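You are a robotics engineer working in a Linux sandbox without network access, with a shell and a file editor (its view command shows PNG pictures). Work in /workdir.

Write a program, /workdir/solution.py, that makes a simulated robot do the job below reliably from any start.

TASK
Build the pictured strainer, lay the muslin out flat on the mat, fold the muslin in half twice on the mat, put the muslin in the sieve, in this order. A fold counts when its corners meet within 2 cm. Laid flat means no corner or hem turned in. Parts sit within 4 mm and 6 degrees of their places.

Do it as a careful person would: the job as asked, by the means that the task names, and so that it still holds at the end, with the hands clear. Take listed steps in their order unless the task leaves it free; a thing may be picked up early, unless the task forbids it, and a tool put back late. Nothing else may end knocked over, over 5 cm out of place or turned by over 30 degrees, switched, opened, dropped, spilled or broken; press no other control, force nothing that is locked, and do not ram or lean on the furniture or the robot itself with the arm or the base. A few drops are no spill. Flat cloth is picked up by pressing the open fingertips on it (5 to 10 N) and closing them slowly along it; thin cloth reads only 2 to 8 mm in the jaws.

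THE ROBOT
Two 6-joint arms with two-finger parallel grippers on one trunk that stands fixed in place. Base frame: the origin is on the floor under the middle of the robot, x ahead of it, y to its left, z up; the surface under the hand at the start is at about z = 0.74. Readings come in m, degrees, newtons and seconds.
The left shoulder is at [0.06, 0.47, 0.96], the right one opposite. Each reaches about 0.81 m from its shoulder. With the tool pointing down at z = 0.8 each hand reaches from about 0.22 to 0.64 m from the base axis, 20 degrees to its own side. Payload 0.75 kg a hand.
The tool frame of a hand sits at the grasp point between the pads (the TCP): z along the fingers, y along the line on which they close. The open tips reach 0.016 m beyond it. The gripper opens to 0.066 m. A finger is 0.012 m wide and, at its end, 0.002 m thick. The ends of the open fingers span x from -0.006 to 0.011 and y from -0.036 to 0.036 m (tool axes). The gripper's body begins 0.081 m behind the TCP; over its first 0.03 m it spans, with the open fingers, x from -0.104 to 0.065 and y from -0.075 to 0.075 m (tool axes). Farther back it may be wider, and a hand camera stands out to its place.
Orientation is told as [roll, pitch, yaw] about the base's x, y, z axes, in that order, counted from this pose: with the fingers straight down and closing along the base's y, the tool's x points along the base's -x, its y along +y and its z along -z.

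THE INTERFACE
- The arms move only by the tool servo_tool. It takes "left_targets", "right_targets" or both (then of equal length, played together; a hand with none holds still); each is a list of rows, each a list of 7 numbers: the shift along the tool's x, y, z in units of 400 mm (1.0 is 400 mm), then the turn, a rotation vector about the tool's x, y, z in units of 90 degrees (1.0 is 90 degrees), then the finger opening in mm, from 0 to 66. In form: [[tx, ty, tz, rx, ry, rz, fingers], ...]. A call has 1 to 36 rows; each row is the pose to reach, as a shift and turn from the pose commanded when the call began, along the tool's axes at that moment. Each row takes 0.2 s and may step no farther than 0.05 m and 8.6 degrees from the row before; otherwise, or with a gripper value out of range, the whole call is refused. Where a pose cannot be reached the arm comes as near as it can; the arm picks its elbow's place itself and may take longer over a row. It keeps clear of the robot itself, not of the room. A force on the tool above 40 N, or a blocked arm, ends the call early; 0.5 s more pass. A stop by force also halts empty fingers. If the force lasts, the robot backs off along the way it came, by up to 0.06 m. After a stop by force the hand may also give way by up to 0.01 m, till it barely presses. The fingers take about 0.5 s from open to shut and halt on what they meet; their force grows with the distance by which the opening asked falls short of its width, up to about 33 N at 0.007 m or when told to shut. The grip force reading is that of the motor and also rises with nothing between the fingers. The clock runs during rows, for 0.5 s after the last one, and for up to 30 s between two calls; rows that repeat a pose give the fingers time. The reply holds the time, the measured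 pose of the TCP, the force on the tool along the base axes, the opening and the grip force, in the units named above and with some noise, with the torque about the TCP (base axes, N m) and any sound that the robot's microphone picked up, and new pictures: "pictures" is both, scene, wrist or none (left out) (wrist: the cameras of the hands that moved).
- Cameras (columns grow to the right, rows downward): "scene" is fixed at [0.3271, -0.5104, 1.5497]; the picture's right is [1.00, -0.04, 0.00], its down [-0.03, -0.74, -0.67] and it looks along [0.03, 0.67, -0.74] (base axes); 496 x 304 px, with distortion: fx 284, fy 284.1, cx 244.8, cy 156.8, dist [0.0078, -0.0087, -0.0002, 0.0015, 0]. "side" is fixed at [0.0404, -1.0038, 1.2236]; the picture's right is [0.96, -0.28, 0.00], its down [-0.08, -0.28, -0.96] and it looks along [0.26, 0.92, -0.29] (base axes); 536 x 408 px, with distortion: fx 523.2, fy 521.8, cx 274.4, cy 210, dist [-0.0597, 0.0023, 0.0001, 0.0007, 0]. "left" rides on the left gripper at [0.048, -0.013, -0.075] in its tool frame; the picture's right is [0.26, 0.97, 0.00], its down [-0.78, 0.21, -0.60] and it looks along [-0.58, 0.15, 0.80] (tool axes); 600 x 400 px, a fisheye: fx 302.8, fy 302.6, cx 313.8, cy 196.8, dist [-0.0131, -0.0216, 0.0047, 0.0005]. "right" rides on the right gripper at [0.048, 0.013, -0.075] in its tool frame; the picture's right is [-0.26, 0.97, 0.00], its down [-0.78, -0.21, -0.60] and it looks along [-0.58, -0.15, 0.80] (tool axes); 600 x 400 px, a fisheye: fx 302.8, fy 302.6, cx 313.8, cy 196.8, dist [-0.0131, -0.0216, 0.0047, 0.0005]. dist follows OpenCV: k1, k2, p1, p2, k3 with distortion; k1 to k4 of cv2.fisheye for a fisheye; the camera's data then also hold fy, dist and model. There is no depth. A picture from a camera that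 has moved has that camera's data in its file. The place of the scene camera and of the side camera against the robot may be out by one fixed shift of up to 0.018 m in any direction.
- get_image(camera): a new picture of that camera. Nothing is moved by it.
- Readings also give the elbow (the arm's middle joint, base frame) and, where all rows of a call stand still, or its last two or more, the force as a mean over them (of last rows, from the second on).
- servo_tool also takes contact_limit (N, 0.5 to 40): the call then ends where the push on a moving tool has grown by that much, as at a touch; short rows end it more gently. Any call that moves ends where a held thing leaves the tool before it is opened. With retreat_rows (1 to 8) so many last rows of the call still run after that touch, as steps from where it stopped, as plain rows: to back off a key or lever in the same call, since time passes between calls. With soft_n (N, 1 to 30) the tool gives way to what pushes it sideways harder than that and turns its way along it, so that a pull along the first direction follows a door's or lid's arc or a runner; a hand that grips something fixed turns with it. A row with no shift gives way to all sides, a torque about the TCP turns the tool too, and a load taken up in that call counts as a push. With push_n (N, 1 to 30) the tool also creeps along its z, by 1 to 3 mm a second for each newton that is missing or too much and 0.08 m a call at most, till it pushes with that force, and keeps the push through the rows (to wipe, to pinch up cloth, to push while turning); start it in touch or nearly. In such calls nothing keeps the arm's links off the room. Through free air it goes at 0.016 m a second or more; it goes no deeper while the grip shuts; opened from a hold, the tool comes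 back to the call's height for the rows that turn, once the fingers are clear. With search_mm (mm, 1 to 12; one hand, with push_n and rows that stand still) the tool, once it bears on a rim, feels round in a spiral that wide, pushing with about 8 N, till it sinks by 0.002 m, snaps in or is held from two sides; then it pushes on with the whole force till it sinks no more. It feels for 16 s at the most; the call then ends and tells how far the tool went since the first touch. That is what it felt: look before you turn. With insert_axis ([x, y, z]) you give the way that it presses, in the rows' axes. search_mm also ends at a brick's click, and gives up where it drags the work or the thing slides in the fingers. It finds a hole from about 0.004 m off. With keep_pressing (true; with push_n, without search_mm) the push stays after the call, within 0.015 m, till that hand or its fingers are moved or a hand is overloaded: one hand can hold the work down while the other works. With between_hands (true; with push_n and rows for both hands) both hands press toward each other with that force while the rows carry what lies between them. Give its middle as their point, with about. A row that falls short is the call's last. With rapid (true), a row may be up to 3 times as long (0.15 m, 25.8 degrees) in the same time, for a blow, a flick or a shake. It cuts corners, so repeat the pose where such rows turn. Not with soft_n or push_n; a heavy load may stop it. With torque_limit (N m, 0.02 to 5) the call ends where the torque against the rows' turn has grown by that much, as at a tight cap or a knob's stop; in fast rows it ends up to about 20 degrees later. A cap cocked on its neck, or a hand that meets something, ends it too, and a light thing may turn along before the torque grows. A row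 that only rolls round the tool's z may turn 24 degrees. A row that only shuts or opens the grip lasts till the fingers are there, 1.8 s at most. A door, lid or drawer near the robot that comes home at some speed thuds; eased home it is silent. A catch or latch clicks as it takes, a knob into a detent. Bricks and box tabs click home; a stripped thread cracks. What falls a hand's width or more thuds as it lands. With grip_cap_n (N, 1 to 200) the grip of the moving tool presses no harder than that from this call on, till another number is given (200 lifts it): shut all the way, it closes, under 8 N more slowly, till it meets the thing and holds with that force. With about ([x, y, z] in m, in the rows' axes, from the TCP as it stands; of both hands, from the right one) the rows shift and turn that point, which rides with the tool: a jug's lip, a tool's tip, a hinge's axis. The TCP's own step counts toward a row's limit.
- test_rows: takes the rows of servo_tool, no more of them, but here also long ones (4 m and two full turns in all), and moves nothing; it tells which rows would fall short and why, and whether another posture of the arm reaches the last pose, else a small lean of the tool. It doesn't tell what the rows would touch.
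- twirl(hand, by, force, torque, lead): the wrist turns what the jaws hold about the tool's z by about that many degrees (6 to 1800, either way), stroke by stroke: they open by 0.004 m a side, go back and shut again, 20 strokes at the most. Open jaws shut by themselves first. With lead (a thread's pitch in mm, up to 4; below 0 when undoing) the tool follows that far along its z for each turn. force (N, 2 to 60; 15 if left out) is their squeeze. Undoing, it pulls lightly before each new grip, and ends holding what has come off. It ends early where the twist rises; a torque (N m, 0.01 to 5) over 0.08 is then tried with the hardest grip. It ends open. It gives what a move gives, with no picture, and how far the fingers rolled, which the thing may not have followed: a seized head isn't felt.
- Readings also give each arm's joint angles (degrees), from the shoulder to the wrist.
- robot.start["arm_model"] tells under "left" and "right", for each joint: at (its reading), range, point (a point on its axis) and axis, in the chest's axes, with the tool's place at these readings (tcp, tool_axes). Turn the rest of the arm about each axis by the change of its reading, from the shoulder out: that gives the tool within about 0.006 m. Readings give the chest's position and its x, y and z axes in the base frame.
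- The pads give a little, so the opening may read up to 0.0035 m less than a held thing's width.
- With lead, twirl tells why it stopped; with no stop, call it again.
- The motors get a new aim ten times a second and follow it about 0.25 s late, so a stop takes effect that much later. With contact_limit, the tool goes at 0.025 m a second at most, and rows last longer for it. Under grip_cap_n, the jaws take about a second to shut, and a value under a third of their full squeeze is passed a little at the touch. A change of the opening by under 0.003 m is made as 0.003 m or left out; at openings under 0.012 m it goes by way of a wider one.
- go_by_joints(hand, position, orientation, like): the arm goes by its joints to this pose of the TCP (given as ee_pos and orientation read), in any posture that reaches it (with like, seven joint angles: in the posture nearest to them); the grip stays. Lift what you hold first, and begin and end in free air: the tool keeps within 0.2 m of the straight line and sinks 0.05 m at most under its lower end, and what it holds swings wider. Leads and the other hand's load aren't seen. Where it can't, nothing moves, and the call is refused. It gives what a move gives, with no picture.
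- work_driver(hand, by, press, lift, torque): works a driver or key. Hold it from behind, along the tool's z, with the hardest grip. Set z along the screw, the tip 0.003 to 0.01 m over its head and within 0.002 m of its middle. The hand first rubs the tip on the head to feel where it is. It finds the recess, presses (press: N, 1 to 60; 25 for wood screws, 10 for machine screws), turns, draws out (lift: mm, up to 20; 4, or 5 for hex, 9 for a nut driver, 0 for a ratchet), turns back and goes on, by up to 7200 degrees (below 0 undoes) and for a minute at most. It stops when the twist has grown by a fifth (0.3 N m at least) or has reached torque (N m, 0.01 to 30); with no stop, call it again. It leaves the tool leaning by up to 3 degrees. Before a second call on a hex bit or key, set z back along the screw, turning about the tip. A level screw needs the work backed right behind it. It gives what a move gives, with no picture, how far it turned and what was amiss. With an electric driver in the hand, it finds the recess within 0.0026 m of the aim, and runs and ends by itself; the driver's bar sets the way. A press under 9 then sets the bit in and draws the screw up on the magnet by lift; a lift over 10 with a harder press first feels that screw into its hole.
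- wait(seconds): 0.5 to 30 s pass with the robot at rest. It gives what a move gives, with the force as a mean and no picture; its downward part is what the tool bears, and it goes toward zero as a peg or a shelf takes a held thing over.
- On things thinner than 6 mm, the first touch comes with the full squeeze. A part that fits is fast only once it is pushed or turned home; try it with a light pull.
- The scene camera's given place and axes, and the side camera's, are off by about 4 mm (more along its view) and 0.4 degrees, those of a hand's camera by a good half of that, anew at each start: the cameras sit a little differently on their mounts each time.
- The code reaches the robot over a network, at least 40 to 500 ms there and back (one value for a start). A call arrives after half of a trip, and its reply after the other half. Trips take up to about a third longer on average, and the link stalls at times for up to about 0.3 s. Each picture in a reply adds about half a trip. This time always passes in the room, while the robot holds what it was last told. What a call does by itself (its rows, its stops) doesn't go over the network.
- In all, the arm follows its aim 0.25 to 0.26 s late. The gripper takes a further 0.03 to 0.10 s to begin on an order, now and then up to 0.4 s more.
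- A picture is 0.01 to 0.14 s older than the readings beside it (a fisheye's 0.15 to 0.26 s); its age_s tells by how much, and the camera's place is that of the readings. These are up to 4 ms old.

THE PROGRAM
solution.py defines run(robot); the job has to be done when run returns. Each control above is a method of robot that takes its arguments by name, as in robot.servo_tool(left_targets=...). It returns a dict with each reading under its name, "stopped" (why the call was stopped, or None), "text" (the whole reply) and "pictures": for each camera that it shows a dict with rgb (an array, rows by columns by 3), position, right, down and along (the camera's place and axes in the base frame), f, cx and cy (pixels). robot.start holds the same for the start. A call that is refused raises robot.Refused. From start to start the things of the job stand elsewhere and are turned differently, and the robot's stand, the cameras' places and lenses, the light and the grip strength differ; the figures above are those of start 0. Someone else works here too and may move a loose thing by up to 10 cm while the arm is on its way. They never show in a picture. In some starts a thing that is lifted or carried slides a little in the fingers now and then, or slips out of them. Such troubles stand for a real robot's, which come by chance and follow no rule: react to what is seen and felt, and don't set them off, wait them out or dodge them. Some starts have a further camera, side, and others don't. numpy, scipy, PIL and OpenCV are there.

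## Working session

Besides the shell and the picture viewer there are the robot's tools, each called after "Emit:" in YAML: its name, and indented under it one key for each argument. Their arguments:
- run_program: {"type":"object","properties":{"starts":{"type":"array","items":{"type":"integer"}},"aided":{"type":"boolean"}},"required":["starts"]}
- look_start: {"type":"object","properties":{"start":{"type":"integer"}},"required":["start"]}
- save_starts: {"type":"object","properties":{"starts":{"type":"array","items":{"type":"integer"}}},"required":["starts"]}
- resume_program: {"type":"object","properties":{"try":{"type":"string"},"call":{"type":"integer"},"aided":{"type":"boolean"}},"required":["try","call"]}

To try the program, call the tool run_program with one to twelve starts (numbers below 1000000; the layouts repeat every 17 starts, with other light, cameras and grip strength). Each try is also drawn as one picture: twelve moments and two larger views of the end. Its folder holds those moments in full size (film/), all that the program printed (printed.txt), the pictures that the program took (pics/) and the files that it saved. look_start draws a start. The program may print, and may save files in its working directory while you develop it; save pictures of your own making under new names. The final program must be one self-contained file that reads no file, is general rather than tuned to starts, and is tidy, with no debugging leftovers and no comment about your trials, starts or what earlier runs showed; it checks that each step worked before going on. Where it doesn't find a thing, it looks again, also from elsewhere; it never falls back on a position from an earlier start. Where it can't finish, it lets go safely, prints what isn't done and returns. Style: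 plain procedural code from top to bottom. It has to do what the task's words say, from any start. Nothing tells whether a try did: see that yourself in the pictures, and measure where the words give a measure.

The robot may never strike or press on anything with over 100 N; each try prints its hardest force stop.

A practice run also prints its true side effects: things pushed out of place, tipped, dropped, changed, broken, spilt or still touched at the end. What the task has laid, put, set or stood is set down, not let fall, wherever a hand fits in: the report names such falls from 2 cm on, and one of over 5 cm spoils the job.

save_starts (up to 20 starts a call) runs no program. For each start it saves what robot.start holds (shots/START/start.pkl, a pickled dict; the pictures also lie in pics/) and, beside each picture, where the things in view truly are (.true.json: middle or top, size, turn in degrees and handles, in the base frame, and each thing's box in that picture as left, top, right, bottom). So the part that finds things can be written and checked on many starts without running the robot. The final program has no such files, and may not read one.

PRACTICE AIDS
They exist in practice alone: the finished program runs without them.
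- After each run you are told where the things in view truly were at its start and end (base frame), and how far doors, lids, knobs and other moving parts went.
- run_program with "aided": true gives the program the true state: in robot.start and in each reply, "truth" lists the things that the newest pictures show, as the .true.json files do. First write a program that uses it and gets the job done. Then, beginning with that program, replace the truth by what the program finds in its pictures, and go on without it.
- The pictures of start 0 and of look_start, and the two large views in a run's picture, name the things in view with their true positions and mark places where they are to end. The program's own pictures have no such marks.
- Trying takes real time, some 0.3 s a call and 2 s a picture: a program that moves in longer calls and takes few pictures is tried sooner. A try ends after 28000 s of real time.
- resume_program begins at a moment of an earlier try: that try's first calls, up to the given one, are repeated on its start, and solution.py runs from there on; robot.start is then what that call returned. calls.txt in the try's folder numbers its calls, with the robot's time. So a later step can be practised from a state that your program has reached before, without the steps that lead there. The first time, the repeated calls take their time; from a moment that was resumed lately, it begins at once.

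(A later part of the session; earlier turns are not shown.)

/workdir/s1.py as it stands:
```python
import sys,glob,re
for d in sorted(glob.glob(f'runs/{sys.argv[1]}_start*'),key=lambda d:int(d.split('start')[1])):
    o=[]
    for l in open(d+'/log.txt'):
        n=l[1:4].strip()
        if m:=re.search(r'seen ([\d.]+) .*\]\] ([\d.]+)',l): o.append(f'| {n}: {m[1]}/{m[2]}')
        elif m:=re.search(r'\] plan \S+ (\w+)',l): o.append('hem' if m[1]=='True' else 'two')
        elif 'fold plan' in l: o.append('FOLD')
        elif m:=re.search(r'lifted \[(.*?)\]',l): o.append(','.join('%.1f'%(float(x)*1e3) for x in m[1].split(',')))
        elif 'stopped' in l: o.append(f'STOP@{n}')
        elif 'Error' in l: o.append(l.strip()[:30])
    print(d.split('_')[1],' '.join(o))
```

Emit:
run_program:
  starts: [0,1,2,3,4,5,6,7,8,9,10,11]
  aided: true

```text
start 0: the program ran to its end; ended at 483 s after 149 calls; force stops 0; side effects: none; picture: runs/026_start0/film.png
truly, at the start (base frame, m): strainer base middle [0.333, 0.348, 0.748], turned -89.0 degrees; drip dish middle [0.591, 0.543, 0.76], turned -85.0 degrees; catch can middle [0.506, 0.571, 0.774], turned -85.0 degrees; strainer post middle [0.512, 0.687, 0.81], turned -85.0 degrees; strainer post middle [0.516, 0.642, 0.81], turned -85.0 degrees; strainer post middle [0.571, 0.692, 0.81], turned -85.0 degrees; strainer post middle [0.575, 0.647, 0.81], turned -85.0 degrees; tin hopper middle [0.332, 0.662, 0.784], turned -89.0 degrees; sieve middle [0.544, 0.368, 0.757], turned -97.0 degrees; muslin middle [0.555, -0.253, 0.754], its own corners [[0.544, -0.183, 0.741], [0.49, -0.228, 0.741], [0.584, -0.291, 0.767], [0.629, -0.221, 0.741]], 22% lying open; mat top [0.409, 0.009, 0.744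], turned -74.0 degrees; sieve top [0.544, 0.368, 0.744], turned -97.0 degrees; mat middle [0.409, 0.009, 0.742], turned -74.0 degrees; hopper board middle [0.332, 0.662, 0.772], turned -89.0 degrees; leg board middle [0.549, 0.605, 0.75], turned -85.0 degrees
truly, at the end (base frame, m): strainer base middle [0.333, 0.348, 0.748], turned -89.0 degrees; drip dish middle [0.591, 0.543, 0.76], turned -85.0 degrees; catch can middle [0.506, 0.571, 0.774], turned -85.0 degrees; strainer post middle [0.512, 0.687, 0.81], turned -85.0 degrees; strainer post middle [0.516, 0.642, 0.81], turned -85.0 degrees; strainer post middle [0.571, 0.692, 0.81], turned -85.0 degrees; strainer post middle [0.575, 0.647, 0.81], turned -85.0 degrees; tin hopper middle [0.332, 0.662, 0.784], turned -89.0 degrees; sieve middle [0.544, 0.368, 0.757], turned -97.0 degrees; muslin middle [0.551, 0.333, 0.759], its own corners [[0.535, 0.236, 0.741], [0.551, 0.247, 0.744], [0.501, 0.437, 0.745], [0.525, 0.298, 0.753]], 31% lying open; mat top [0.409, 0.008, 0.744], turned -74.0 degrees; sieve top [0.544, 0.368, 0.744], turned -97.0 degrees; leg board middle [0.549, 0.605, 0.75], turned -85.0 degrees; leaflet middle [0.854, 0.254, 0.873], turned -83.0 degrees; hopper board middle [0.332, 0.662, 0.772], turned -89.0 degrees; mat middle [0.409, 0.008, 0.742], turned -74.0 degrees
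wall 1424 cpu 12 8 482.7]   cloth end [[0.535, 0.236, 0.741], [0.551, 0.247, 0.744], [0.501, 0.437, 0.745], [0.525, 0.298, 0.753]] 0.31 0.786 [0.02  0.196 0.141 0.064]

start 1: the program ran to its end; ended at 373 s after 124 calls; force stops 0; side effects: none; picture: runs/026_start1/film.png
truly, at the start (base frame, m): strainer base middle [0.338, 0.353, 0.748], turned -87.0 degrees; drip dish middle [0.583, 0.548, 0.76], turned -91.0 degrees; catch can middle [0.502, 0.585, 0.774], turned -91.0 degrees; strainer post middle [0.521, 0.7, 0.81], turned -91.0 degrees; strainer post middle [0.52, 0.655, 0.81], turned -91.0 degrees; strainer post middle [0.581, 0.699, 0.81], turned -91.0 degrees; strainer post middle [0.58, 0.654, 0.81], turned -91.0 degrees; tin hopper middle [0.335, 0.661, 0.784], turned -85.0 degrees; sieve middle [0.57, 0.355, 0.757], turned -97.0 degrees; muslin middle [0.555, -0.253, 0.754], its own corners [[0.544, -0.183, 0.741], [0.49, -0.228, 0.741], [0.584, -0.291, 0.767], [0.629, -0.221, 0.741]], 22% lying open; mat top [0.404, 0.049, 0.744], turned -87.0 degrees; sieve top [0.57, 0.355, 0.744], turned -97.0 degrees; mat middle [0.404, 0.049, 0.742], turned -87.0 degrees; hopper board middle [0.335, 0.661, 0.772], turned -85.0 degrees; leg board middle [0.549, 0.614, 0.75], turned -91.0 degrees
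truly, at the end (base frame, m): strainer base middle [0.338, 0.353, 0.748], turned -87.0 degrees; drip dish middle [0.583, 0.548, 0.76], turned -91.0 degrees; catch can middle [0.502, 0.585, 0.774], turned -91.0 degrees; strainer post middle [0.521, 0.7, 0.81], turned -91.0 degrees; strainer post middle [0.52, 0.655, 0.81], turned -91.0 degrees; strainer post middle [0.581, 0.699, 0.81], turned -91.0 degrees; strainer post middle [0.58, 0.654, 0.81], turned -91.0 degrees; tin hopper middle [0.335, 0.661, 0.784], turned -85.0 degrees; sieve middle [0.57, 0.355, 0.757], turned -97.0 degrees; muslin middle [0.339, 0.017, 0.751], its own corners [[0.265, -0.065, 0.745], [0.254, 0.11, 0.771], [0.293, -0.038, 0.745], [0.483, -0.041, 0.755]], 45% lying open; mat top [0.404, 0.049, 0.744], turned -87.0 degrees; sieve top [0.57, 0.355, 0.744], turned -97.0 degrees; mat middle [0.404, 0.049, 0.742], turned -87.0 degrees
wall 1272 cpu 9 [124 372.5] quad 1.0 [0.0852 0.1606 0.3176 0.1788] gaps [ 96. 101.  58.  52.]

start 2: the program ran to its end; ended at 406 s after 130 calls; force stops 0; side effects: none; picture: runs/026_start2/film.png
truly, at the start (base frame, m): strainer base middle [0.298, 0.404, 0.748], turned -93.0 degrees; drip dish middle [0.596, 0.55, 0.76], turned -85.0 degrees; catch can middle [0.511, 0.578, 0.774], turned -85.0 degrees; strainer post middle [0.517, 0.694, 0.81], turned -85.0 degrees; strainer post middle [0.521, 0.649, 0.81], turned -85.0 degrees; strainer post middle [0.577, 0.699, 0.81], turned -85.0 degrees; strainer post middle [0.581, 0.654, 0.81], turned -85.0 degrees; tin hopper middle [0.342, 0.697, 0.784], turned -93.0 degrees; sieve middle [0.535, 0.376, 0.757], turned -98.0 degrees; muslin middle [0.555, -0.253, 0.754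], its own corners [[0.544, -0.183, 0.741], [0.49, -0.228, 0.741], [0.584, -0.291, 0.767], [0.629, -0.221, 0.741]], 22% lying open; mat top [0.41, 0.046, 0.744], turned -109.0 degrees; sieve top [0.535, 0.376, 0.744], turned -98.0 degrees; mat middle [0.41, 0.046, 0.742], turned -109.0 degrees; hopper board middle [0.342, 0.697, 0.772], turned -93.0 degrees; yellow t-shirt middle [0.542, 0.881, 0.773], its own corners (two of the hem, then the upper outer ends) [[0.557, 0.925, 0.741], [0.562, 0.87, 0.741], [0.561, 0.782, 0.741], [0.491, 0.926, 0.741]], the middle of its top edge [0.54, 0.851, 0.797], 19% lying open
truly, at the end (base frame, m): strainer base middle [0.298, 0.404, 0.748], turned -93.0 degrees; drip dish middle [0.596, 0.55, 0.76], turned -85.0 degrees; catch can middle [0.511, 0.578, 0.774], turned -85.0 degrees; strainer post middle [0.517, 0.694, 0.81], turned -85.0 degrees; strainer post middle [0.521, 0.649, 0.81], turned -85.0 degrees; strainer post middle [0.577, 0.699, 0.81], turned -85.0 degrees; strainer post middle [0.581, 0.654, 0.81], turned -85.0 degrees; tin hopper middle [0.342, 0.697, 0.784], turned -93.0 degrees; sieve middle [0.535, 0.376, 0.757], turned -98.0 degrees; muslin middle [0.399, -0.003, 0.745], its own corners [[0.241, -0.07, 0.741], [0.349, 0.133, 0.745], [0.556, 0.06, 0.753], [0.455, -0.112, 0.747]], 97% lying open; mat top [0.398, 0.053, 0.744], turned -112.0 degrees; sieve top [0.535, 0.376, 0.744], turned -98.0 degrees; mat middle [0.398, 0.053, 0.742], turned -112.0 degrees
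wall 1138 cpu 11 [130 405.4] quad 0.0131 [0.2497 0.2364 0.2411 0.246 ] gaps [ 1. 18.  4. 17.]

start 3: the program ran to its end; ended at 399 s after 148 calls; force stops 0; side effects: none; picture: runs/026_start3/film.png
truly, at the start (base frame, m): strainer base middle [0.322, 0.379, 0.748], turned -101.0 degrees; drip dish middle [0.576, 0.545, 0.76], turned -90.0 degrees; catch can middle [0.494, 0.58, 0.774], turned -90.0 degrees; strainer post middle [0.51, 0.695, 0.81], turned -90.0 degrees; strainer post middle [0.51, 0.65, 0.81], turned -90.0 degrees; strainer post middle [0.57, 0.695, 0.81], turned -90.0 degrees; strainer post middle [0.57, 0.65, 0.81], turned -90.0 degrees; tin hopper middle [0.322, 0.697, 0.784], turned -91.0 degrees; sieve middle [0.553, 0.385, 0.757], turned -94.0 degrees; muslin middle [0.555, -0.253, 0.754], its own corners [[0.544, -0.183, 0.741], [0.49, -0.228, 0.741], [0.584, -0.291, 0.767], [0.629, -0.221, 0.741]], 22% lying open; mat top [0.428, 0.028, 0.744], turned -97.0 degrees; sieve top [0.553, 0.385, 0.744], turned -94.0 degrees; mat middle [0.428, 0.028, 0.742], turned -97.0 degrees; hopper board middle [0.322, 0.697, 0.772], turned -91.0 degrees; leg board middle [0.54, 0.61, 0.75], turned -90.0 degrees
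truly, at the end (base frame, m): strainer base middle [0.322, 0.379, 0.748], turned -101.0 degrees; drip dish middle [0.576, 0.545, 0.76], turned -90.0 degrees; catch can middle [0.494, 0.58, 0.774], turned -90.0 degrees; strainer post middle [0.51, 0.695, 0.81], turned -90.0 degrees; strainer post middle [0.51, 0.65, 0.81], turned -90.0 degrees; strainer post middle [0.57, 0.695, 0.81], turned -90.0 degrees; strainer post middle [0.57, 0.65, 0.81], turned -90.0 degrees; tin hopper middle [0.322, 0.697, 0.784], turned -91.0 degrees; sieve middle [0.553, 0.385, 0.757], turned -94.0 degrees; muslin middle [0.421, 0.04, 0.745], its own corners [[0.291, -0.071, 0.754], [0.327, 0.153, 0.745], [0.554, 0.151, 0.745], [0.526, -0.083, 0.756]], 98% lying open; mat top [0.428, 0.028, 0.744], turned -97.0 degrees; sieve top [0.553, 0.385, 0.744], turned -94.0 degrees; mat middle [0.428, 0.028, 0.742], turned -97.0 degrees
wall 1465 cpu 10 [148 399.2] quad 0.0172 [0.2465 0.2493 0.2454 0.2454] gaps [ 0.  1.  0. 24.]

start 4: the program ran to its end; ended at 433 s after 141 calls; force stops 0; side effects: none; picture: runs/026_start4/film.png
truly, at the start (base frame, m): strainer base middle [0.309, 0.37, 0.748], turned -89.0 degrees; drip dish middle [0.579, 0.554, 0.76], turned -90.0 degrees; catch can middle [0.497, 0.589, 0.774], turned -90.0 degrees; strainer post middle [0.513, 0.704, 0.81], turned -90.0 degrees; strainer post middle [0.513, 0.659, 0.81], turned -90.0 degrees; strainer post middle [0.573, 0.704, 0.81], turned -90.0 degrees; strainer post middle [0.573, 0.659, 0.81], turned -90.0 degrees; tin hopper middle [0.344, 0.689, 0.784], turned -92.0 degrees; sieve middle [0.535, 0.37, 0.757], turned -85.0 degrees; muslin middle [0.555, -0.253, 0.754],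 its own corners [[0.544, -0.183, 0.741], [0.49, -0.228, 0.741], [0.584, -0.291, 0.767], [0.629, -0.221, 0.741]], 22% lying open; mat top [0.417, 0.051, 0.744], turned -101.0 degrees; sieve top [0.535, 0.37, 0.744], turned -85.0 degrees; mat middle [0.417, 0.051, 0.742], turned -101.0 degrees; leg board middle [0.543, 0.619, 0.75], turned -90.0 degrees; hopper board middle [0.344, 0.689, 0.772], turned -92.0 degrees
truly, at the end (base frame, m): strainer base middle [0.309, 0.37, 0.748], turned -89.0 degrees; drip dish middle [0.579, 0.554, 0.76], turned -90.0 degrees; catch can middle [0.497, 0.589, 0.774], turned -90.0 degrees; strainer post middle [0.513, 0.704, 0.81], turned -90.0 degrees; strainer post middle [0.513, 0.659, 0.81], turned -90.0 degrees; strainer post middle [0.573, 0.704, 0.81], turned -90.0 degrees; strainer post middle [0.573, 0.659, 0.81], turned -90.0 degrees; tin hopper middle [0.344, 0.689, 0.784], turned -92.0 degrees; sieve middle [0.535, 0.37, 0.757], turned -85.0 degrees; muslin middle [0.409, 0.037, 0.747], its own corners [[0.466, -0.11, 0.749], [0.556, 0.111, 0.745], [0.323, 0.181, 0.745], [0.299, -0.052, 0.761]], 87% lying open; mat top [0.417, 0.051, 0.744], turned -101.0 degrees; sieve top [0.535, 0.37, 0.744], turned -85.0 degrees; mat middle [0.417, 0.051, 0.742], turned -101.0 degrees
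truly, parts that move: gift box right back ear turns from 90 (shut) to 0 (open) degrees: 0 at the start, 0 to 0 on the way, 0 at the end
wall 1397 cpu 12 .5]   cloth pinched [[0.466, -0.11, 0.749], [0.556, 0.111, 0.745], [0.323, 0.181, 0.745], [0.299, -0.052, 0.761]] 0.87 0.766 [0.239 0.243 0.235 0.177]

start 5: the program ran to its end; ended at 351 s after 108 calls; force stops 0; side effects: none; picture: runs/026_start5/film.png
truly, at the start (base frame, m): strainer base middle [0.332, 0.385, 0.748], turned -89.0 degrees; drip dish middle [0.584, 0.542, 0.76], turned -94.0 degrees; catch can middle [0.504, 0.583, 0.774], turned -94.0 degrees; strainer post middle [0.528, 0.697, 0.81], turned -94.0 degrees; strainer post middle [0.525, 0.652, 0.81], turned -94.0 degrees; strainer post middle [0.588, 0.692, 0.81], turned -94.0 degrees; strainer post middle [0.585, 0.647, 0.81], turned -94.0 degrees; tin hopper middle [0.314, 0.655, 0.784], turned -90.0 degrees; sieve middle [0.532, 0.363, 0.757], turned -87.0 degrees; muslin middle [0.555, -0.253, 0.754], its own corners [[0.544, -0.183, 0.741], [0.49, -0.228, 0.741], [0.584, -0.291, 0.767], [0.629, -0.221, 0.741]], 22% lying open; mat top [0.396, 0.011, 0.744], turned -77.0 degrees; sieve top [0.532, 0.363, 0.744], turned -87.0 degrees; mat middle [0.396, 0.011, 0.742], turned -77.0 degrees; hopper board middle [0.314, 0.655, 0.772], turned -90.0 degrees; yellow t-shirt middle [0.542, 0.881, 0.773], its own corners (two of the hem, then the upper outer ends) [[0.557, 0.925, 0.741], [0.562, 0.87, 0.741], [0.561, 0.782, 0.741], [0.491, 0.926, 0.741]], the middle of its top edge [0.54, 0.851, 0.797], 19% lying open
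truly, at the end (base frame, m): strainer base middle [0.332, 0.385, 0.748], turned -89.0 degrees; drip dish middle [0.584, 0.542, 0.76], turned -94.0 degrees; catch can middle [0.504, 0.583, 0.774], turned -94.0 degrees; strainer post middle [0.528, 0.697, 0.81], turned -94.0 degrees; strainer post middle [0.525, 0.652, 0.81], turned -94.0 degrees; strainer post middle [0.588, 0.692, 0.81], turned -94.0 degrees; strainer post middle [0.585, 0.647, 0.81], turned -94.0 degrees; tin hopper middle [0.314, 0.655, 0.784], turned -90.0 degrees; sieve middle [0.532, 0.363, 0.757], turned -87.0 degrees; muslin middle [0.521, 0.369, 0.757], its own corners [[0.471, 0.44, 0.745], [0.55, 0.441, 0.747], [0.518, 0.472, 0.773], [0.499, 0.324, 0.744]], 28% lying open; mat top [0.396, 0.011, 0.744], turned -77.0 degrees; sieve top [0.532, 0.363, 0.744], turned -87.0 degrees; leaflet middle [0.87, 0.305, 0.873], turned -78.0 degrees; leg board middle [0.552, 0.61, 0.75], turned -94.0 degrees; mat middle [0.396, 0.011, 0.742], turned -77.0 degrees; hopper board middle [0.314, 0.655, 0.772], turned -90.0 degrees
wall 1115 cpu 7 107 350.9]   cloth end [[0.471, 0.44, 0.745], [0.55, 0.441, 0.747], [0.518, 0.472, 0.773], [0.499, 0.324, 0.744]] 0.28 0.783 [0.079 0.052 0.152 0.119]

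start 6: the program ran to its end; ended at 419 s after 135 calls; force stops 0; side effects: none; picture: runs/026_start6/film.png
truly, at the start (base frame, m): strainer base middle [0.317, 0.357, 0.748], turned -92.0 degrees; drip dish middle [0.571, 0.547, 0.76], turned -94.0 degrees; catch can middle [0.492, 0.589, 0.774], turned -94.0 degrees; strainer post middle [0.517, 0.702, 0.81], turned -94.0 degrees; strainer post middle [0.513, 0.657, 0.81], turned -94.0 degrees; strainer post middle [0.577, 0.697, 0.81], turned -94.0 degrees; strainer post middle [0.573, 0.653, 0.81], turned -94.0 degrees; tin hopper middle [0.335, 0.638, 0.784], turned -90.0 degrees; sieve middle [0.534, 0.366, 0.757], turned -75.0 degrees; muslin middle [0.555, -0.253, 0.754], its own corners [[0.544, -0.183, 0.741], [0.49, -0.228, 0.741], [0.584, -0.291, 0.767], [0.629, -0.221, 0.741]], 22% lying open; mat top [0.397, 0.057, 0.744], turned -89.0 degrees; sieve top [0.534, 0.366, 0.744], turned -75.0 degrees; mat middle [0.397, 0.057, 0.742], turned -89.0 degrees; hopper board middle [0.335, 0.638, 0.772], turned -90.0 degrees; leg board middle [0.54, 0.615, 0.75], turned -94.0 degrees
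truly, at the end (base frame, m): strainer base middle [0.317, 0.357, 0.748], turned -92.0 degrees; drip dish middle [0.571, 0.547, 0.76], turned -94.0 degrees; catch can middle [0.492, 0.589, 0.774], turned -94.0 degrees; strainer post middle [0.517, 0.702, 0.81], turned -94.0 degrees; strainer post middle [0.513, 0.657, 0.81], turned -94.0 degrees; strainer post middle [0.577, 0.697, 0.81], turned -94.0 degrees; strainer post middle [0.573, 0.653, 0.81], turned -94.0 degrees; tin hopper middle [0.335, 0.638, 0.784], turned -90.0 degrees; sieve middle [0.534, 0.366, 0.757], turned -75.0 degrees; muslin middle [0.398, 0.051, 0.746], its own corners [[0.356, -0.077, 0.747], [0.353, -0.068, 0.745], [0.328, 0.168, 0.745], [0.327, 0.162, 0.747]], 51% lying open; mat top [0.397, 0.057, 0.744], turned -89.0 degrees; sieve top [0.534, 0.366, 0.744], turned -75.0 degrees; mat middle [0.397, 0.057, 0.742], turned -89.0 degrees
wall 1251 cpu 10 [135 418.4] fold plan

start 7: the program ran to its end; ended at 509 s after 181 calls; force stops 0; side effects: none; picture: runs/026_start7/film.png
truly, at the start (base frame, m): strainer base middle [0.304, 0.397, 0.748], turned -94.0 degrees; drip dish middle [0.576, 0.545, 0.76], turned -90.0 degrees; catch can middle [0.494, 0.58, 0.774], turned -90.0 degrees; strainer post middle [0.51, 0.695, 0.81], turned -90.0 degrees; strainer post middle [0.51, 0.65, 0.81], turned -90.0 degrees; strainer post middle [0.57, 0.695, 0.81], turned -90.0 degrees; strainer post middle [0.57, 0.65, 0.81], turned -90.0 degrees; tin hopper middle [0.308, 0.692, 0.784], turned -86.0 degrees; sieve middle [0.514, 0.369, 0.757], turned -96.0 degrees; muslin middle [0.555, -0.253, 0.754], its own corners [[0.544, -0.183, 0.741], [0.49, -0.228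, 0.741], [0.584, -0.291, 0.767], [0.629, -0.221, 0.741]], 22% lying open; mat top [0.42, 0.081, 0.744], turned -88.0 degrees; sieve top [0.514, 0.369, 0.744], turned -96.0 degrees; mat middle [0.42, 0.081, 0.742], turned -88.0 degrees; hopper board middle [0.308, 0.692, 0.772], turned -86.0 degrees; leg board middle [0.54, 0.61, 0.75], turned -90.0 degrees
truly, at the end (base frame, m): strainer base middle [0.304, 0.397, 0.748], turned -94.0 degrees; drip dish middle [0.576, 0.545, 0.76], turned -90.0 degrees; catch can middle [0.494, 0.58, 0.774], turned -90.0 degrees; strainer post middle [0.51, 0.695, 0.81], turned -90.0 degrees; strainer post middle [0.51, 0.65, 0.81], turned -90.0 degrees; strainer post middle [0.57, 0.695, 0.81], turned -90.0 degrees; strainer post middle [0.57, 0.65, 0.81], turned -90.0 degrees; tin hopper middle [0.308, 0.692, 0.784], turned -86.0 degrees; sieve middle [0.514, 0.369, 0.757], turned -96.0 degrees; muslin middle [0.505, 0.376, 0.755], its own corners [[0.461, 0.316, 0.745], [0.498, 0.382, 0.749], [0.481, 0.399, 0.745], [0.477, 0.369, 0.744]], 25% lying open; mat top [0.419, 0.08, 0.744], turned -88.0 degrees; sieve top [0.514, 0.369, 0.744], turned -96.0 degrees; leaflet middle [0.837, 0.277, 0.873], turned -92.0 degrees; leg board middle [0.54, 0.61, 0.75], turned -90.0 degrees; mat middle [0.419, 0.08, 0.742], turned -88.0 degrees; hopper board middle [0.308, 0.692, 0.772], turned -86.0 degrees
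wall 1560 cpu 12 0 509.1]   cloth end [[0.461, 0.316, 0.745], [0.498, 0.382, 0.749], [0.481, 0.399, 0.745], [0.477, 0.369, 0.744]] 0.25 0.777 [0.076 0.024 0.03  0.055]

start 8: the program ran to its end; ended at 348 s after 106 calls; force stops 0; side effects: none; picture: runs/026_start8/film.png
truly, at the start (base frame, m): strainer base middle [0.311, 0.392, 0.748], turned -99.0 degrees; drip dish middle [0.596, 0.557, 0.76], turned -85.0 degrees; catch can middle [0.511, 0.585, 0.774], turned -85.0 degrees; strainer post middle [0.518, 0.701, 0.81], turned -85.0 degrees; strainer post middle [0.522, 0.656, 0.81], turned -85.0 degrees; strainer post middle [0.578, 0.706, 0.81], turned -85.0 degrees; strainer post middle [0.582, 0.661, 0.81], turned -85.0 degrees; tin hopper middle [0.318, 0.679, 0.784], turned -96.0 degrees; sieve middle [0.545, 0.365, 0.757], turned -104.0 degrees; muslin middle [0.555, -0.253, 0.754], its own corners [[0.544, -0.183, 0.741], [0.49, -0.228, 0.741], [0.584, -0.291, 0.767], [0.629, -0.221, 0.741]], 22% lying open; mat top [0.381, 0.051, 0.744], turned -83.0 degrees; sieve top [0.545, 0.365, 0.744], turned -104.0 degrees; mat middle [0.381, 0.051, 0.742], turned -83.0 degrees; hopper board middle [0.318, 0.679, 0.772], turned -96.0 degrees; yellow t-shirt middle [0.542, 0.881, 0.773], its own corners (two of the hem, then the upper outer ends) [[0.557, 0.925, 0.741], [0.562, 0.87, 0.741], [0.561, 0.782, 0.741], [0.491, 0.926, 0.741]], the middle of its top edge [0.54, 0.851, 0.797], 19% lying open
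truly, at the end (base frame, m): strainer base middle [0.311, 0.392, 0.748], turned -99.0 degrees; drip dish middle [0.596, 0.557, 0.76], turned -85.0 degrees; catch can middle [0.511, 0.585, 0.774], turned -85.0 degrees; strainer post middle [0.518, 0.701, 0.81], turned -85.0 degrees; strainer post middle [0.522, 0.656, 0.81], turned -85.0 degrees; strainer post middle [0.578, 0.706, 0.81], turned -85.0 degrees; strainer post middle [0.582, 0.661, 0.81], turned -85.0 degrees; tin hopper middle [0.318, 0.679, 0.784], turned -96.0 degrees; sieve middle [0.545, 0.365, 0.757], turned -104.0 degrees; muslin middle [0.537, 0.369, 0.753], its own corners [[0.479, 0.338, 0.745], [0.489, 0.311, 0.752], [0.481, 0.299, 0.745], [0.466, 0.326, 0.755]], 27% lying open; mat top [0.381, 0.05, 0.744], turned -83.0 degrees; sieve top [0.545, 0.365, 0.744], turned -104.0 degrees; leg board middle [0.555, 0.619, 0.75], turned -85.0 degrees; leaflet middle [0.827, 0.248, 0.873], turned -78.0 degrees; hopper board middle [0.318, 0.679, 0.772], turned -96.0 degrees; mat middle [0.381, 0.05, 0.742], turned -83.0 degrees
wall 1094 cpu 8 5 347.4]   cloth end [[0.479, 0.338, 0.745], [0.489, 0.311, 0.752], [0.481, 0.299, 0.745], [0.466, 0.326, 0.755]] 0.27 0.778 [0.03  0.016 0.032 0.02 ]

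start 9: the program ran to its end; ended at 473 s after 155 calls; force stops 0; side effects: none; picture: runs/026_start9/film.png
truly, at the start (base frame, m): strainer base middle [0.334, 0.371, 0.748], turned -91.0 degrees; drip dish middle [0.575, 0.546, 0.76], turned -89.0 degrees; catch can middle [0.492, 0.58, 0.774], turned -89.0 degrees; strainer post middle [0.507, 0.695, 0.81], turned -89.0 degrees; strainer post middle [0.507, 0.65, 0.81], turned -89.0 degrees; strainer post middle [0.567, 0.696, 0.81], turned -89.0 degrees; strainer post middle [0.567, 0.651, 0.81], turned -89.0 degrees; tin hopper middle [0.324, 0.645, 0.784], turned -79.0 degrees; sieve middle [0.54, 0.351, 0.757], turned -93.0 degrees; muslin middle [0.555, -0.253, 0.754], its own corners [[0.544, -0.183, 0.741], [0.49, -0.228, 0.741], [0.584, -0.291, 0.767], [0.629, -0.221, 0.741]], 22% lying open; mat top [0.424, 0.059, 0.744], turned -97.0 degrees; sieve top [0.54, 0.351, 0.744], turned -93.0 degrees; mat middle [0.424, 0.059, 0.742], turned -97.0 degrees; hopper board middle [0.324, 0.645, 0.772], turned -79.0 degrees; yellow t-shirt middle [0.542, 0.881, 0.773], its own corners (two of the hem, then the upper outer ends) [[0.557, 0.925, 0.741], [0.562, 0.87, 0.741], [0.561, 0.782, 0.741], [0.491, 0.926, 0.741]], the middle of its top edge [0.54, 0.851, 0.797], 19% lying open
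truly, at the end (base frame, m): strainer base middle [0.283, 0.363, 0.748], turned -90.0 degrees; drip dish middle [0.575, 0.546, 0.76], turned -89.0 degrees; catch can middle [0.492, 0.58, 0.774], turned -89.0 degrees; strainer post middle [0.507, 0.695, 0.81], turned -89.0 degrees; strainer post middle [0.507, 0.65, 0.81], turned -89.0 degrees; strainer post middle [0.567, 0.696, 0.81], turned -89.0 degrees; strainer post middle [0.567, 0.651, 0.81], turned -89.0 degrees; tin hopper middle [0.324, 0.645, 0.784], turned -79.0 degrees; sieve middle [0.54, 0.351, 0.757], turned -93.0 degrees; muslin middle [0.532, 0.363, 0.75], its own corners [[0.483, 0.316, 0.745], [0.473, 0.323, 0.749], [0.474, 0.317, 0.767], [0.495, 0.345, 0.744]], 25% lying open; mat top [0.424, 0.059, 0.744], turned -96.0 degrees; sieve top [0.54, 0.351, 0.744], turned -93.0 degrees; leg board middle [0.538, 0.61, 0.75], turned -89.0 degrees; leaflet middle [0.833, 0.327, 0.873], turned -94.0 degrees; hopper board middle [0.324, 0.645, 0.772], turned -79.0 degrees; mat middle [0.424, 0.059, 0.742], turned -96.0 degrees
wall 1559 cpu 12 4 472.9]   cloth end [[0.483, 0.316, 0.745], [0.473, 0.323, 0.749], [0.474, 0.317, 0.767], [0.495, 0.345, 0.744]] 0.25 0.767 [0.013 0.019 0.042 0.031]

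start 10: the program ran to its end; ended at 374 s after 121 calls; force stops 0; side effects: none; picture: runs/026_start10/film.png
truly, at the start (base frame, m): strainer base middle [0.316, 0.353, 0.748], turned -96.0 degrees; drip dish middle [0.576, 0.545, 0.76], turned -90.0 degrees; catch can middle [0.494, 0.58, 0.774], turned -90.0 degrees; strainer post middle [0.51, 0.695, 0.81], turned -90.0 degrees; strainer post middle [0.51, 0.65, 0.81], turned -90.0 degrees; strainer post middle [0.57, 0.695, 0.81], turned -90.0 degrees; strainer post middle [0.57, 0.65, 0.81], turned -90.0 degrees; tin hopper middle [0.343, 0.636, 0.784], turned -88.0 degrees; sieve middle [0.588, 0.359, 0.757], turned -87.0 degrees; muslin middle [0.555, -0.253, 0.754], its own corners [[0.544, -0.183, 0.741], [0.49, -0.228, 0.741], [0.584, -0.291, 0.767], [0.629, -0.221, 0.741]], 22% lying open; mat top [0.388, 0.019, 0.744], turned -101.0 degrees; sieve top [0.588, 0.359, 0.744], turned -87.0 degrees; mat middle [0.388, 0.019, 0.742], turned -101.0 degrees; hopper board middle [0.343, 0.636, 0.772], turned -88.0 degrees; leg board middle [0.54, 0.61, 0.75], turned -90.0 degrees
truly, at the end (base frame, m): strainer base middle [0.316, 0.353, 0.748], turned -96.0 degrees; drip dish middle [0.576, 0.545, 0.76], turned -90.0 degrees; catch can middle [0.494, 0.58, 0.774], turned -90.0 degrees; strainer post middle [0.51, 0.695, 0.81], turned -90.0 degrees; strainer post middle [0.51, 0.65, 0.81], turned -90.0 degrees; strainer post middle [0.57, 0.695, 0.81], turned -90.0 degrees; strainer post middle [0.57, 0.65, 0.81], turned -90.0 degrees; tin hopper middle [0.343, 0.636, 0.784], turned -88.0 degrees; sieve middle [0.588, 0.359, 0.757], turned -87.0 degrees; muslin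 middle [0.384, 0.03, 0.747], its own corners [[0.295, 0.131, 0.745], [0.495, 0.119, 0.753], [0.481, -0.109, 0.745], [0.24, -0.059, 0.749]], 91% lying open; mat top [0.388, 0.019, 0.744], turned -101.0 degrees; sieve top [0.588, 0.359, 0.744], turned -87.0 degrees; mat middle [0.388, 0.019, 0.742], turned -101.0 degrees
wall 1130 cpu 12 [121 373.6] quad 0.0133 [0.2516 0.2466 0.2379 0.2213] gaps [ 9.  4. 15. 17.]

start 11: the program ran to its end; ended at 388 s after 125 calls; force stops 0; side effects: none; picture: runs/026_start11/film.png
truly, at the start (base frame, m): strainer base middle [0.317, 0.344, 0.748], turned -87.0 degrees; drip dish middle [0.597, 0.551, 0.76], turned -85.0 degrees; catch can middle [0.512, 0.578, 0.774], turned -85.0 degrees; strainer post middle [0.517, 0.694, 0.81], turned -85.0 degrees; strainer post middle [0.521, 0.649, 0.81], turned -85.0 degrees; strainer post middle [0.577, 0.7, 0.81], turned -85.0 degrees; strainer post middle [0.581, 0.655, 0.81], turned -85.0 degrees; tin hopper middle [0.341, 0.636, 0.784], turned -94.0 degrees; sieve middle [0.539, 0.364, 0.757], turned -79.0 degrees; muslin middle [0.555, -0.253, 0.754], its own corners [[0.544, -0.183, 0.741], [0.49, -0.228, 0.741], [0.584, -0.291, 0.767], [0.629, -0.221, 0.741]], 22% lying open; mat top [0.423, 0.035, 0.744], turned -88.0 degrees; sieve top [0.539, 0.364, 0.744], turned -79.0 degrees; mat middle [0.423, 0.035, 0.742], turned -88.0 degrees; hopper board middle [0.341, 0.636, 0.772], turned -94.0 degrees; yellow t-shirt middle [0.542, 0.881, 0.773], its own corners (two of the hem, then the upper outer ends) [[0.557, 0.925, 0.741], [0.561, 0.87, 0.741], [0.561, 0.782, 0.741], [0.49, 0.926, 0.741]], the middle of its top edge [0.54, 0.851, 0.797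], 19% lying open
truly, at the end (base frame, m): strainer base middle [0.317, 0.344, 0.748], turned -87.0 degrees; drip dish middle [0.597, 0.551, 0.76], turned -85.0 degrees; catch can middle [0.512, 0.578, 0.774], turned -85.0 degrees; strainer post middle [0.517, 0.694, 0.81], turned -85.0 degrees; strainer post middle [0.521, 0.649, 0.81], turned -85.0 degrees; strainer post middle [0.577, 0.7, 0.81], turned -85.0 degrees; strainer post middle [0.581, 0.655, 0.81], turned -85.0 degrees; tin hopper middle [0.341, 0.636, 0.784], turned -94.0 degrees; sieve middle [0.539, 0.364, 0.757], turned -79.0 degrees; muslin middle [0.392, -0.009, 0.747], its own corners [[0.511, 0.107, 0.745], [0.325, 0.114, 0.745], [0.332, -0.124, 0.744], [0.494, -0.132, 0.744]], 80% lying open; mat top [0.423, 0.035, 0.744], turned -88.0 degrees; sieve top [0.539, 0.364, 0.744], turned -79.0 degrees; mat middle [0.423, 0.035, 0.742], turned -88.0 degrees
wall 1334 cpu 13 [125 387.9] quad 0.0092 [0.1949 0.246  0.2119 0.2281] gaps [32. 27. 21. 17.]
```

```bash
cd /workdir && ls && wc -l src/*.py && python3 s1.py 026 2>&1 | head -120
```

```text
an.py
c1.py
c2.py
cal1.py
cal2.py
col.py
dev.py
devc.py
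f1.py
fake.py
fr.py
k1.py
k2.py
lock
m1.pkl
m1.py
m2.py
m3.py
mk
mm.py
mm2.py
mont.py
pics
rp.py
runs
s1.py
s2.py
s3.py
s4.py
s5.py
shots
solution.py
src
src_015
src_023
start0
t1.py
t2.py
t3.py
t4.py
t5.py
t6.py
t7.py
t8.py
t9.py
t9lib.py
v
z1.py
z2.py
z3.py
   94 src/10_geom.py
  262 src/20_arm.py
  181 src/30_vision.py
  101 src/35_filter.py
  165 src/40_space.py
   49 src/45_map.py
  156 src/60_cloth.py
  156 src/63_pinch.py
  197 src/65_handle.py
  135 src/70_fold.py
 1496 total
start0 | 11: 0.21/0.22 1.8 | 22: 0.42/0.42 hem 1.7,1.5 | 36: 0.46/0.45 two 1.8,1.5 | 53: 0.28/0.28 two 1.4,2.7 | 66: 0.40/0.37 two 1.8,2.7 | 81: 0.70/0.63 hem 1.5,1.1 | 96: 1.01/0.96 | 111: 1.03/0.97 FOLD 1.5,1.5 | 124: 0.53/0.51 FOLD 1.7 | 136: 0.32/0.32 1.7
start1 | 12: 0.21/0.22 1.8 | 23: 0.31/0.33 two STOP@28 0.0,0.0 0.0,2.4 | 41: 0.32/0.34 hem 2.2,1.7 | 56: 0.48/0.47 two 0.0,1.5 0.0 | 71: 0.47/0.46 hem 2.2,1.4 | 86: 0.47/0.46 two STOP@91 1.7,1.7 | 106: 0.42/0.4 hem 3.5,0.0 2.4 | 124: 0.46/0.45
start2 | 11: 0.21/0.22 3.2 | 22: 0.41/0.42 two 2.0,2.3 | 36: 0.47/0.46 hem 2.9,1.6 | 49: 0.79/0.74 hem 0.0,0.9 STOP@60 0.0 | 67: 0.76/0.71 hem 7.5,0.0 1.8 | 86: 1.03/0.97 | 101: 1.02/0.97 hem 1.6,1.8 | 115: 1.03/0.98 | 130: 1.02/0.97
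start3 | 12: 0.21/0.22 0.0 0.2 | 29: 0.21/0.22 1.5 | 42: 0.37/0.38 two 2.0,0.0 1.3 | 68: 0.43/0.42 hem STOP@73 0.7,1.3 2.0 | 89: 0.50/0.47 hem STOP@93 2.4,2.2 | 106: 0.47/0.47 hem 1.8,2.4 | 121: 0.99/0.92 | 132: 1.02/0.96 hem 2.0,1.1 | 148: 1.05/0.98
start4 | 10: 0.21/0.22 2.4 | 21: 0.27/0.27 two 0.0,1.6 0.0 | 36: 0.29/0.29 hem 2.2,1.4 | 55: 0.51/0.48 hem 3.5,1.9 | 70: 0.51/0.49 two 3.2,1.6 | 82: 0.78/0.75 hem 1.6,1.4 | 97: 1.00/0.94 | 113: 0.99/0.95 hem 1.9,1.4 | 126: 1.03/0.98 FOLD 0.0,1.9 0.0
start5 | 11: 0.21/0.22 0.0 1.6 | 27: 0.31/0.29 two 2.2,2.2 | 41: 0.65/0.62 hem 1.9,1.9 | 55: 1.03/0.98 | 70: 1.03/0.97 FOLD 1.9,1.6 | 83: 0.52/0.5 FOLD 1.6 | 95: 0.34/0.33 1.6
start6 | 11: 0.21/0.22 7.2 | 22: 0.38/0.37 two 0.0,1.8 1.1 | 41: 0.82/0.79 hem 1.4,0.0 0.7 | 56: 0.85/0.81 hem 1.8,0.0 0.0 | 73: 0.83/0.79 hem STOP@77 1.4,0.0 0.0 | 91: 0.83/0.8 hem 1.8,1.4 | 107: 1.04/0.98 | 122: 1.05/0.99 FOLD 1.8,1.4 | 135: 0.53/0.51 FOLD
start7 | 11: 0.20/0.22 0.0 1.9 | 27: 0.36/0.35 two 0.0,1.5 1.5 | 46: 0.63/0.58 hem STOP@50 0.0,2.3 0.0 | 64: 0.63/0.59 two 0.0,2.5 0.0 | 79: 0.62/0.59 hem 0.0,1.9 0.0 | 94: 0.61/0.58 two STOP@98 0.0,1.5 STOP@107 0.0 | 114: 0.57/0.54 hem 1.3,1.5 | 128: 0.80/0.75 hem 1.7,1.3 | 143: 1.04/0.96 FOLD 1.9,2.1 | 156: 0.52/0.5 FOLD 1.5 | 168: 0.35/0.35 1.7
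start8 | 11: 0.22/0.22 2.3 | 22: 0.46/0.46 two 1.1,1.6 | 39: 0.69/0.66 hem 1.4,2.0 | 52: 0.99/0.94 | 67: 1.02/0.96 FOLD 1.6,2.0 | 80: 0.52/0.49 FOLD 1.8 | 92: 0.26/0.26 6.6
start9 | 11: 0.21/0.22 2.1 | 22: 0.38/0.38 hem 2.3,2.1 | 36: 0.52/0.5 hem 2.1,0.0 1.4 | 55: 0.51/0.5 two 2.3,1.6 | 70: 0.31/0.3 two 1.8,1.6 | 83: 0.88/0.83 hem 0.7,1.6 1.4 | 101: 1.03/0.97 | 116: 1.02/0.97 FOLD 1.6,1.6 | 129: 0.55/0.53 FOLD 1.6 | 141: 0.27/0.27 2.3
start10 | 11: 0.21/0.22 1.6 | 22: 0.27/0.28 two 2.3,2.0 | 36: 0.47/0.45 hem 2.3,1.6 | 52: 0.45/0.44 two 1.6,1.6 | 66: 0.52/0.48 hem STOP@70 2.0,1.6 | 83: 0.52/0.48 hem 0.0,1.6 2.0 | 108: 0.54/0.51 hem 2.0,1.6 | 121: 0.98/0.91
start11 | 11: 0.20/0.22 2.0 | 22: 0.29/0.29 two 1.3,2.2 | 35: 0.43/0.43 two 0.0,2.0 0.0 | 50: 0.43/0.42 two 0.0,1.8 0.0 | 65: 0.41/0.41 two 1.0,1.7 STOP@75 | 82: 0.66/0.62 hem 0.0,0.0 0.0,0.0 | 97: 0.63/0.61 hem 4.1,1.7 | 112: 0.68/0.66 hem 1.7,2.9 | 125: 0.83/0.8
```

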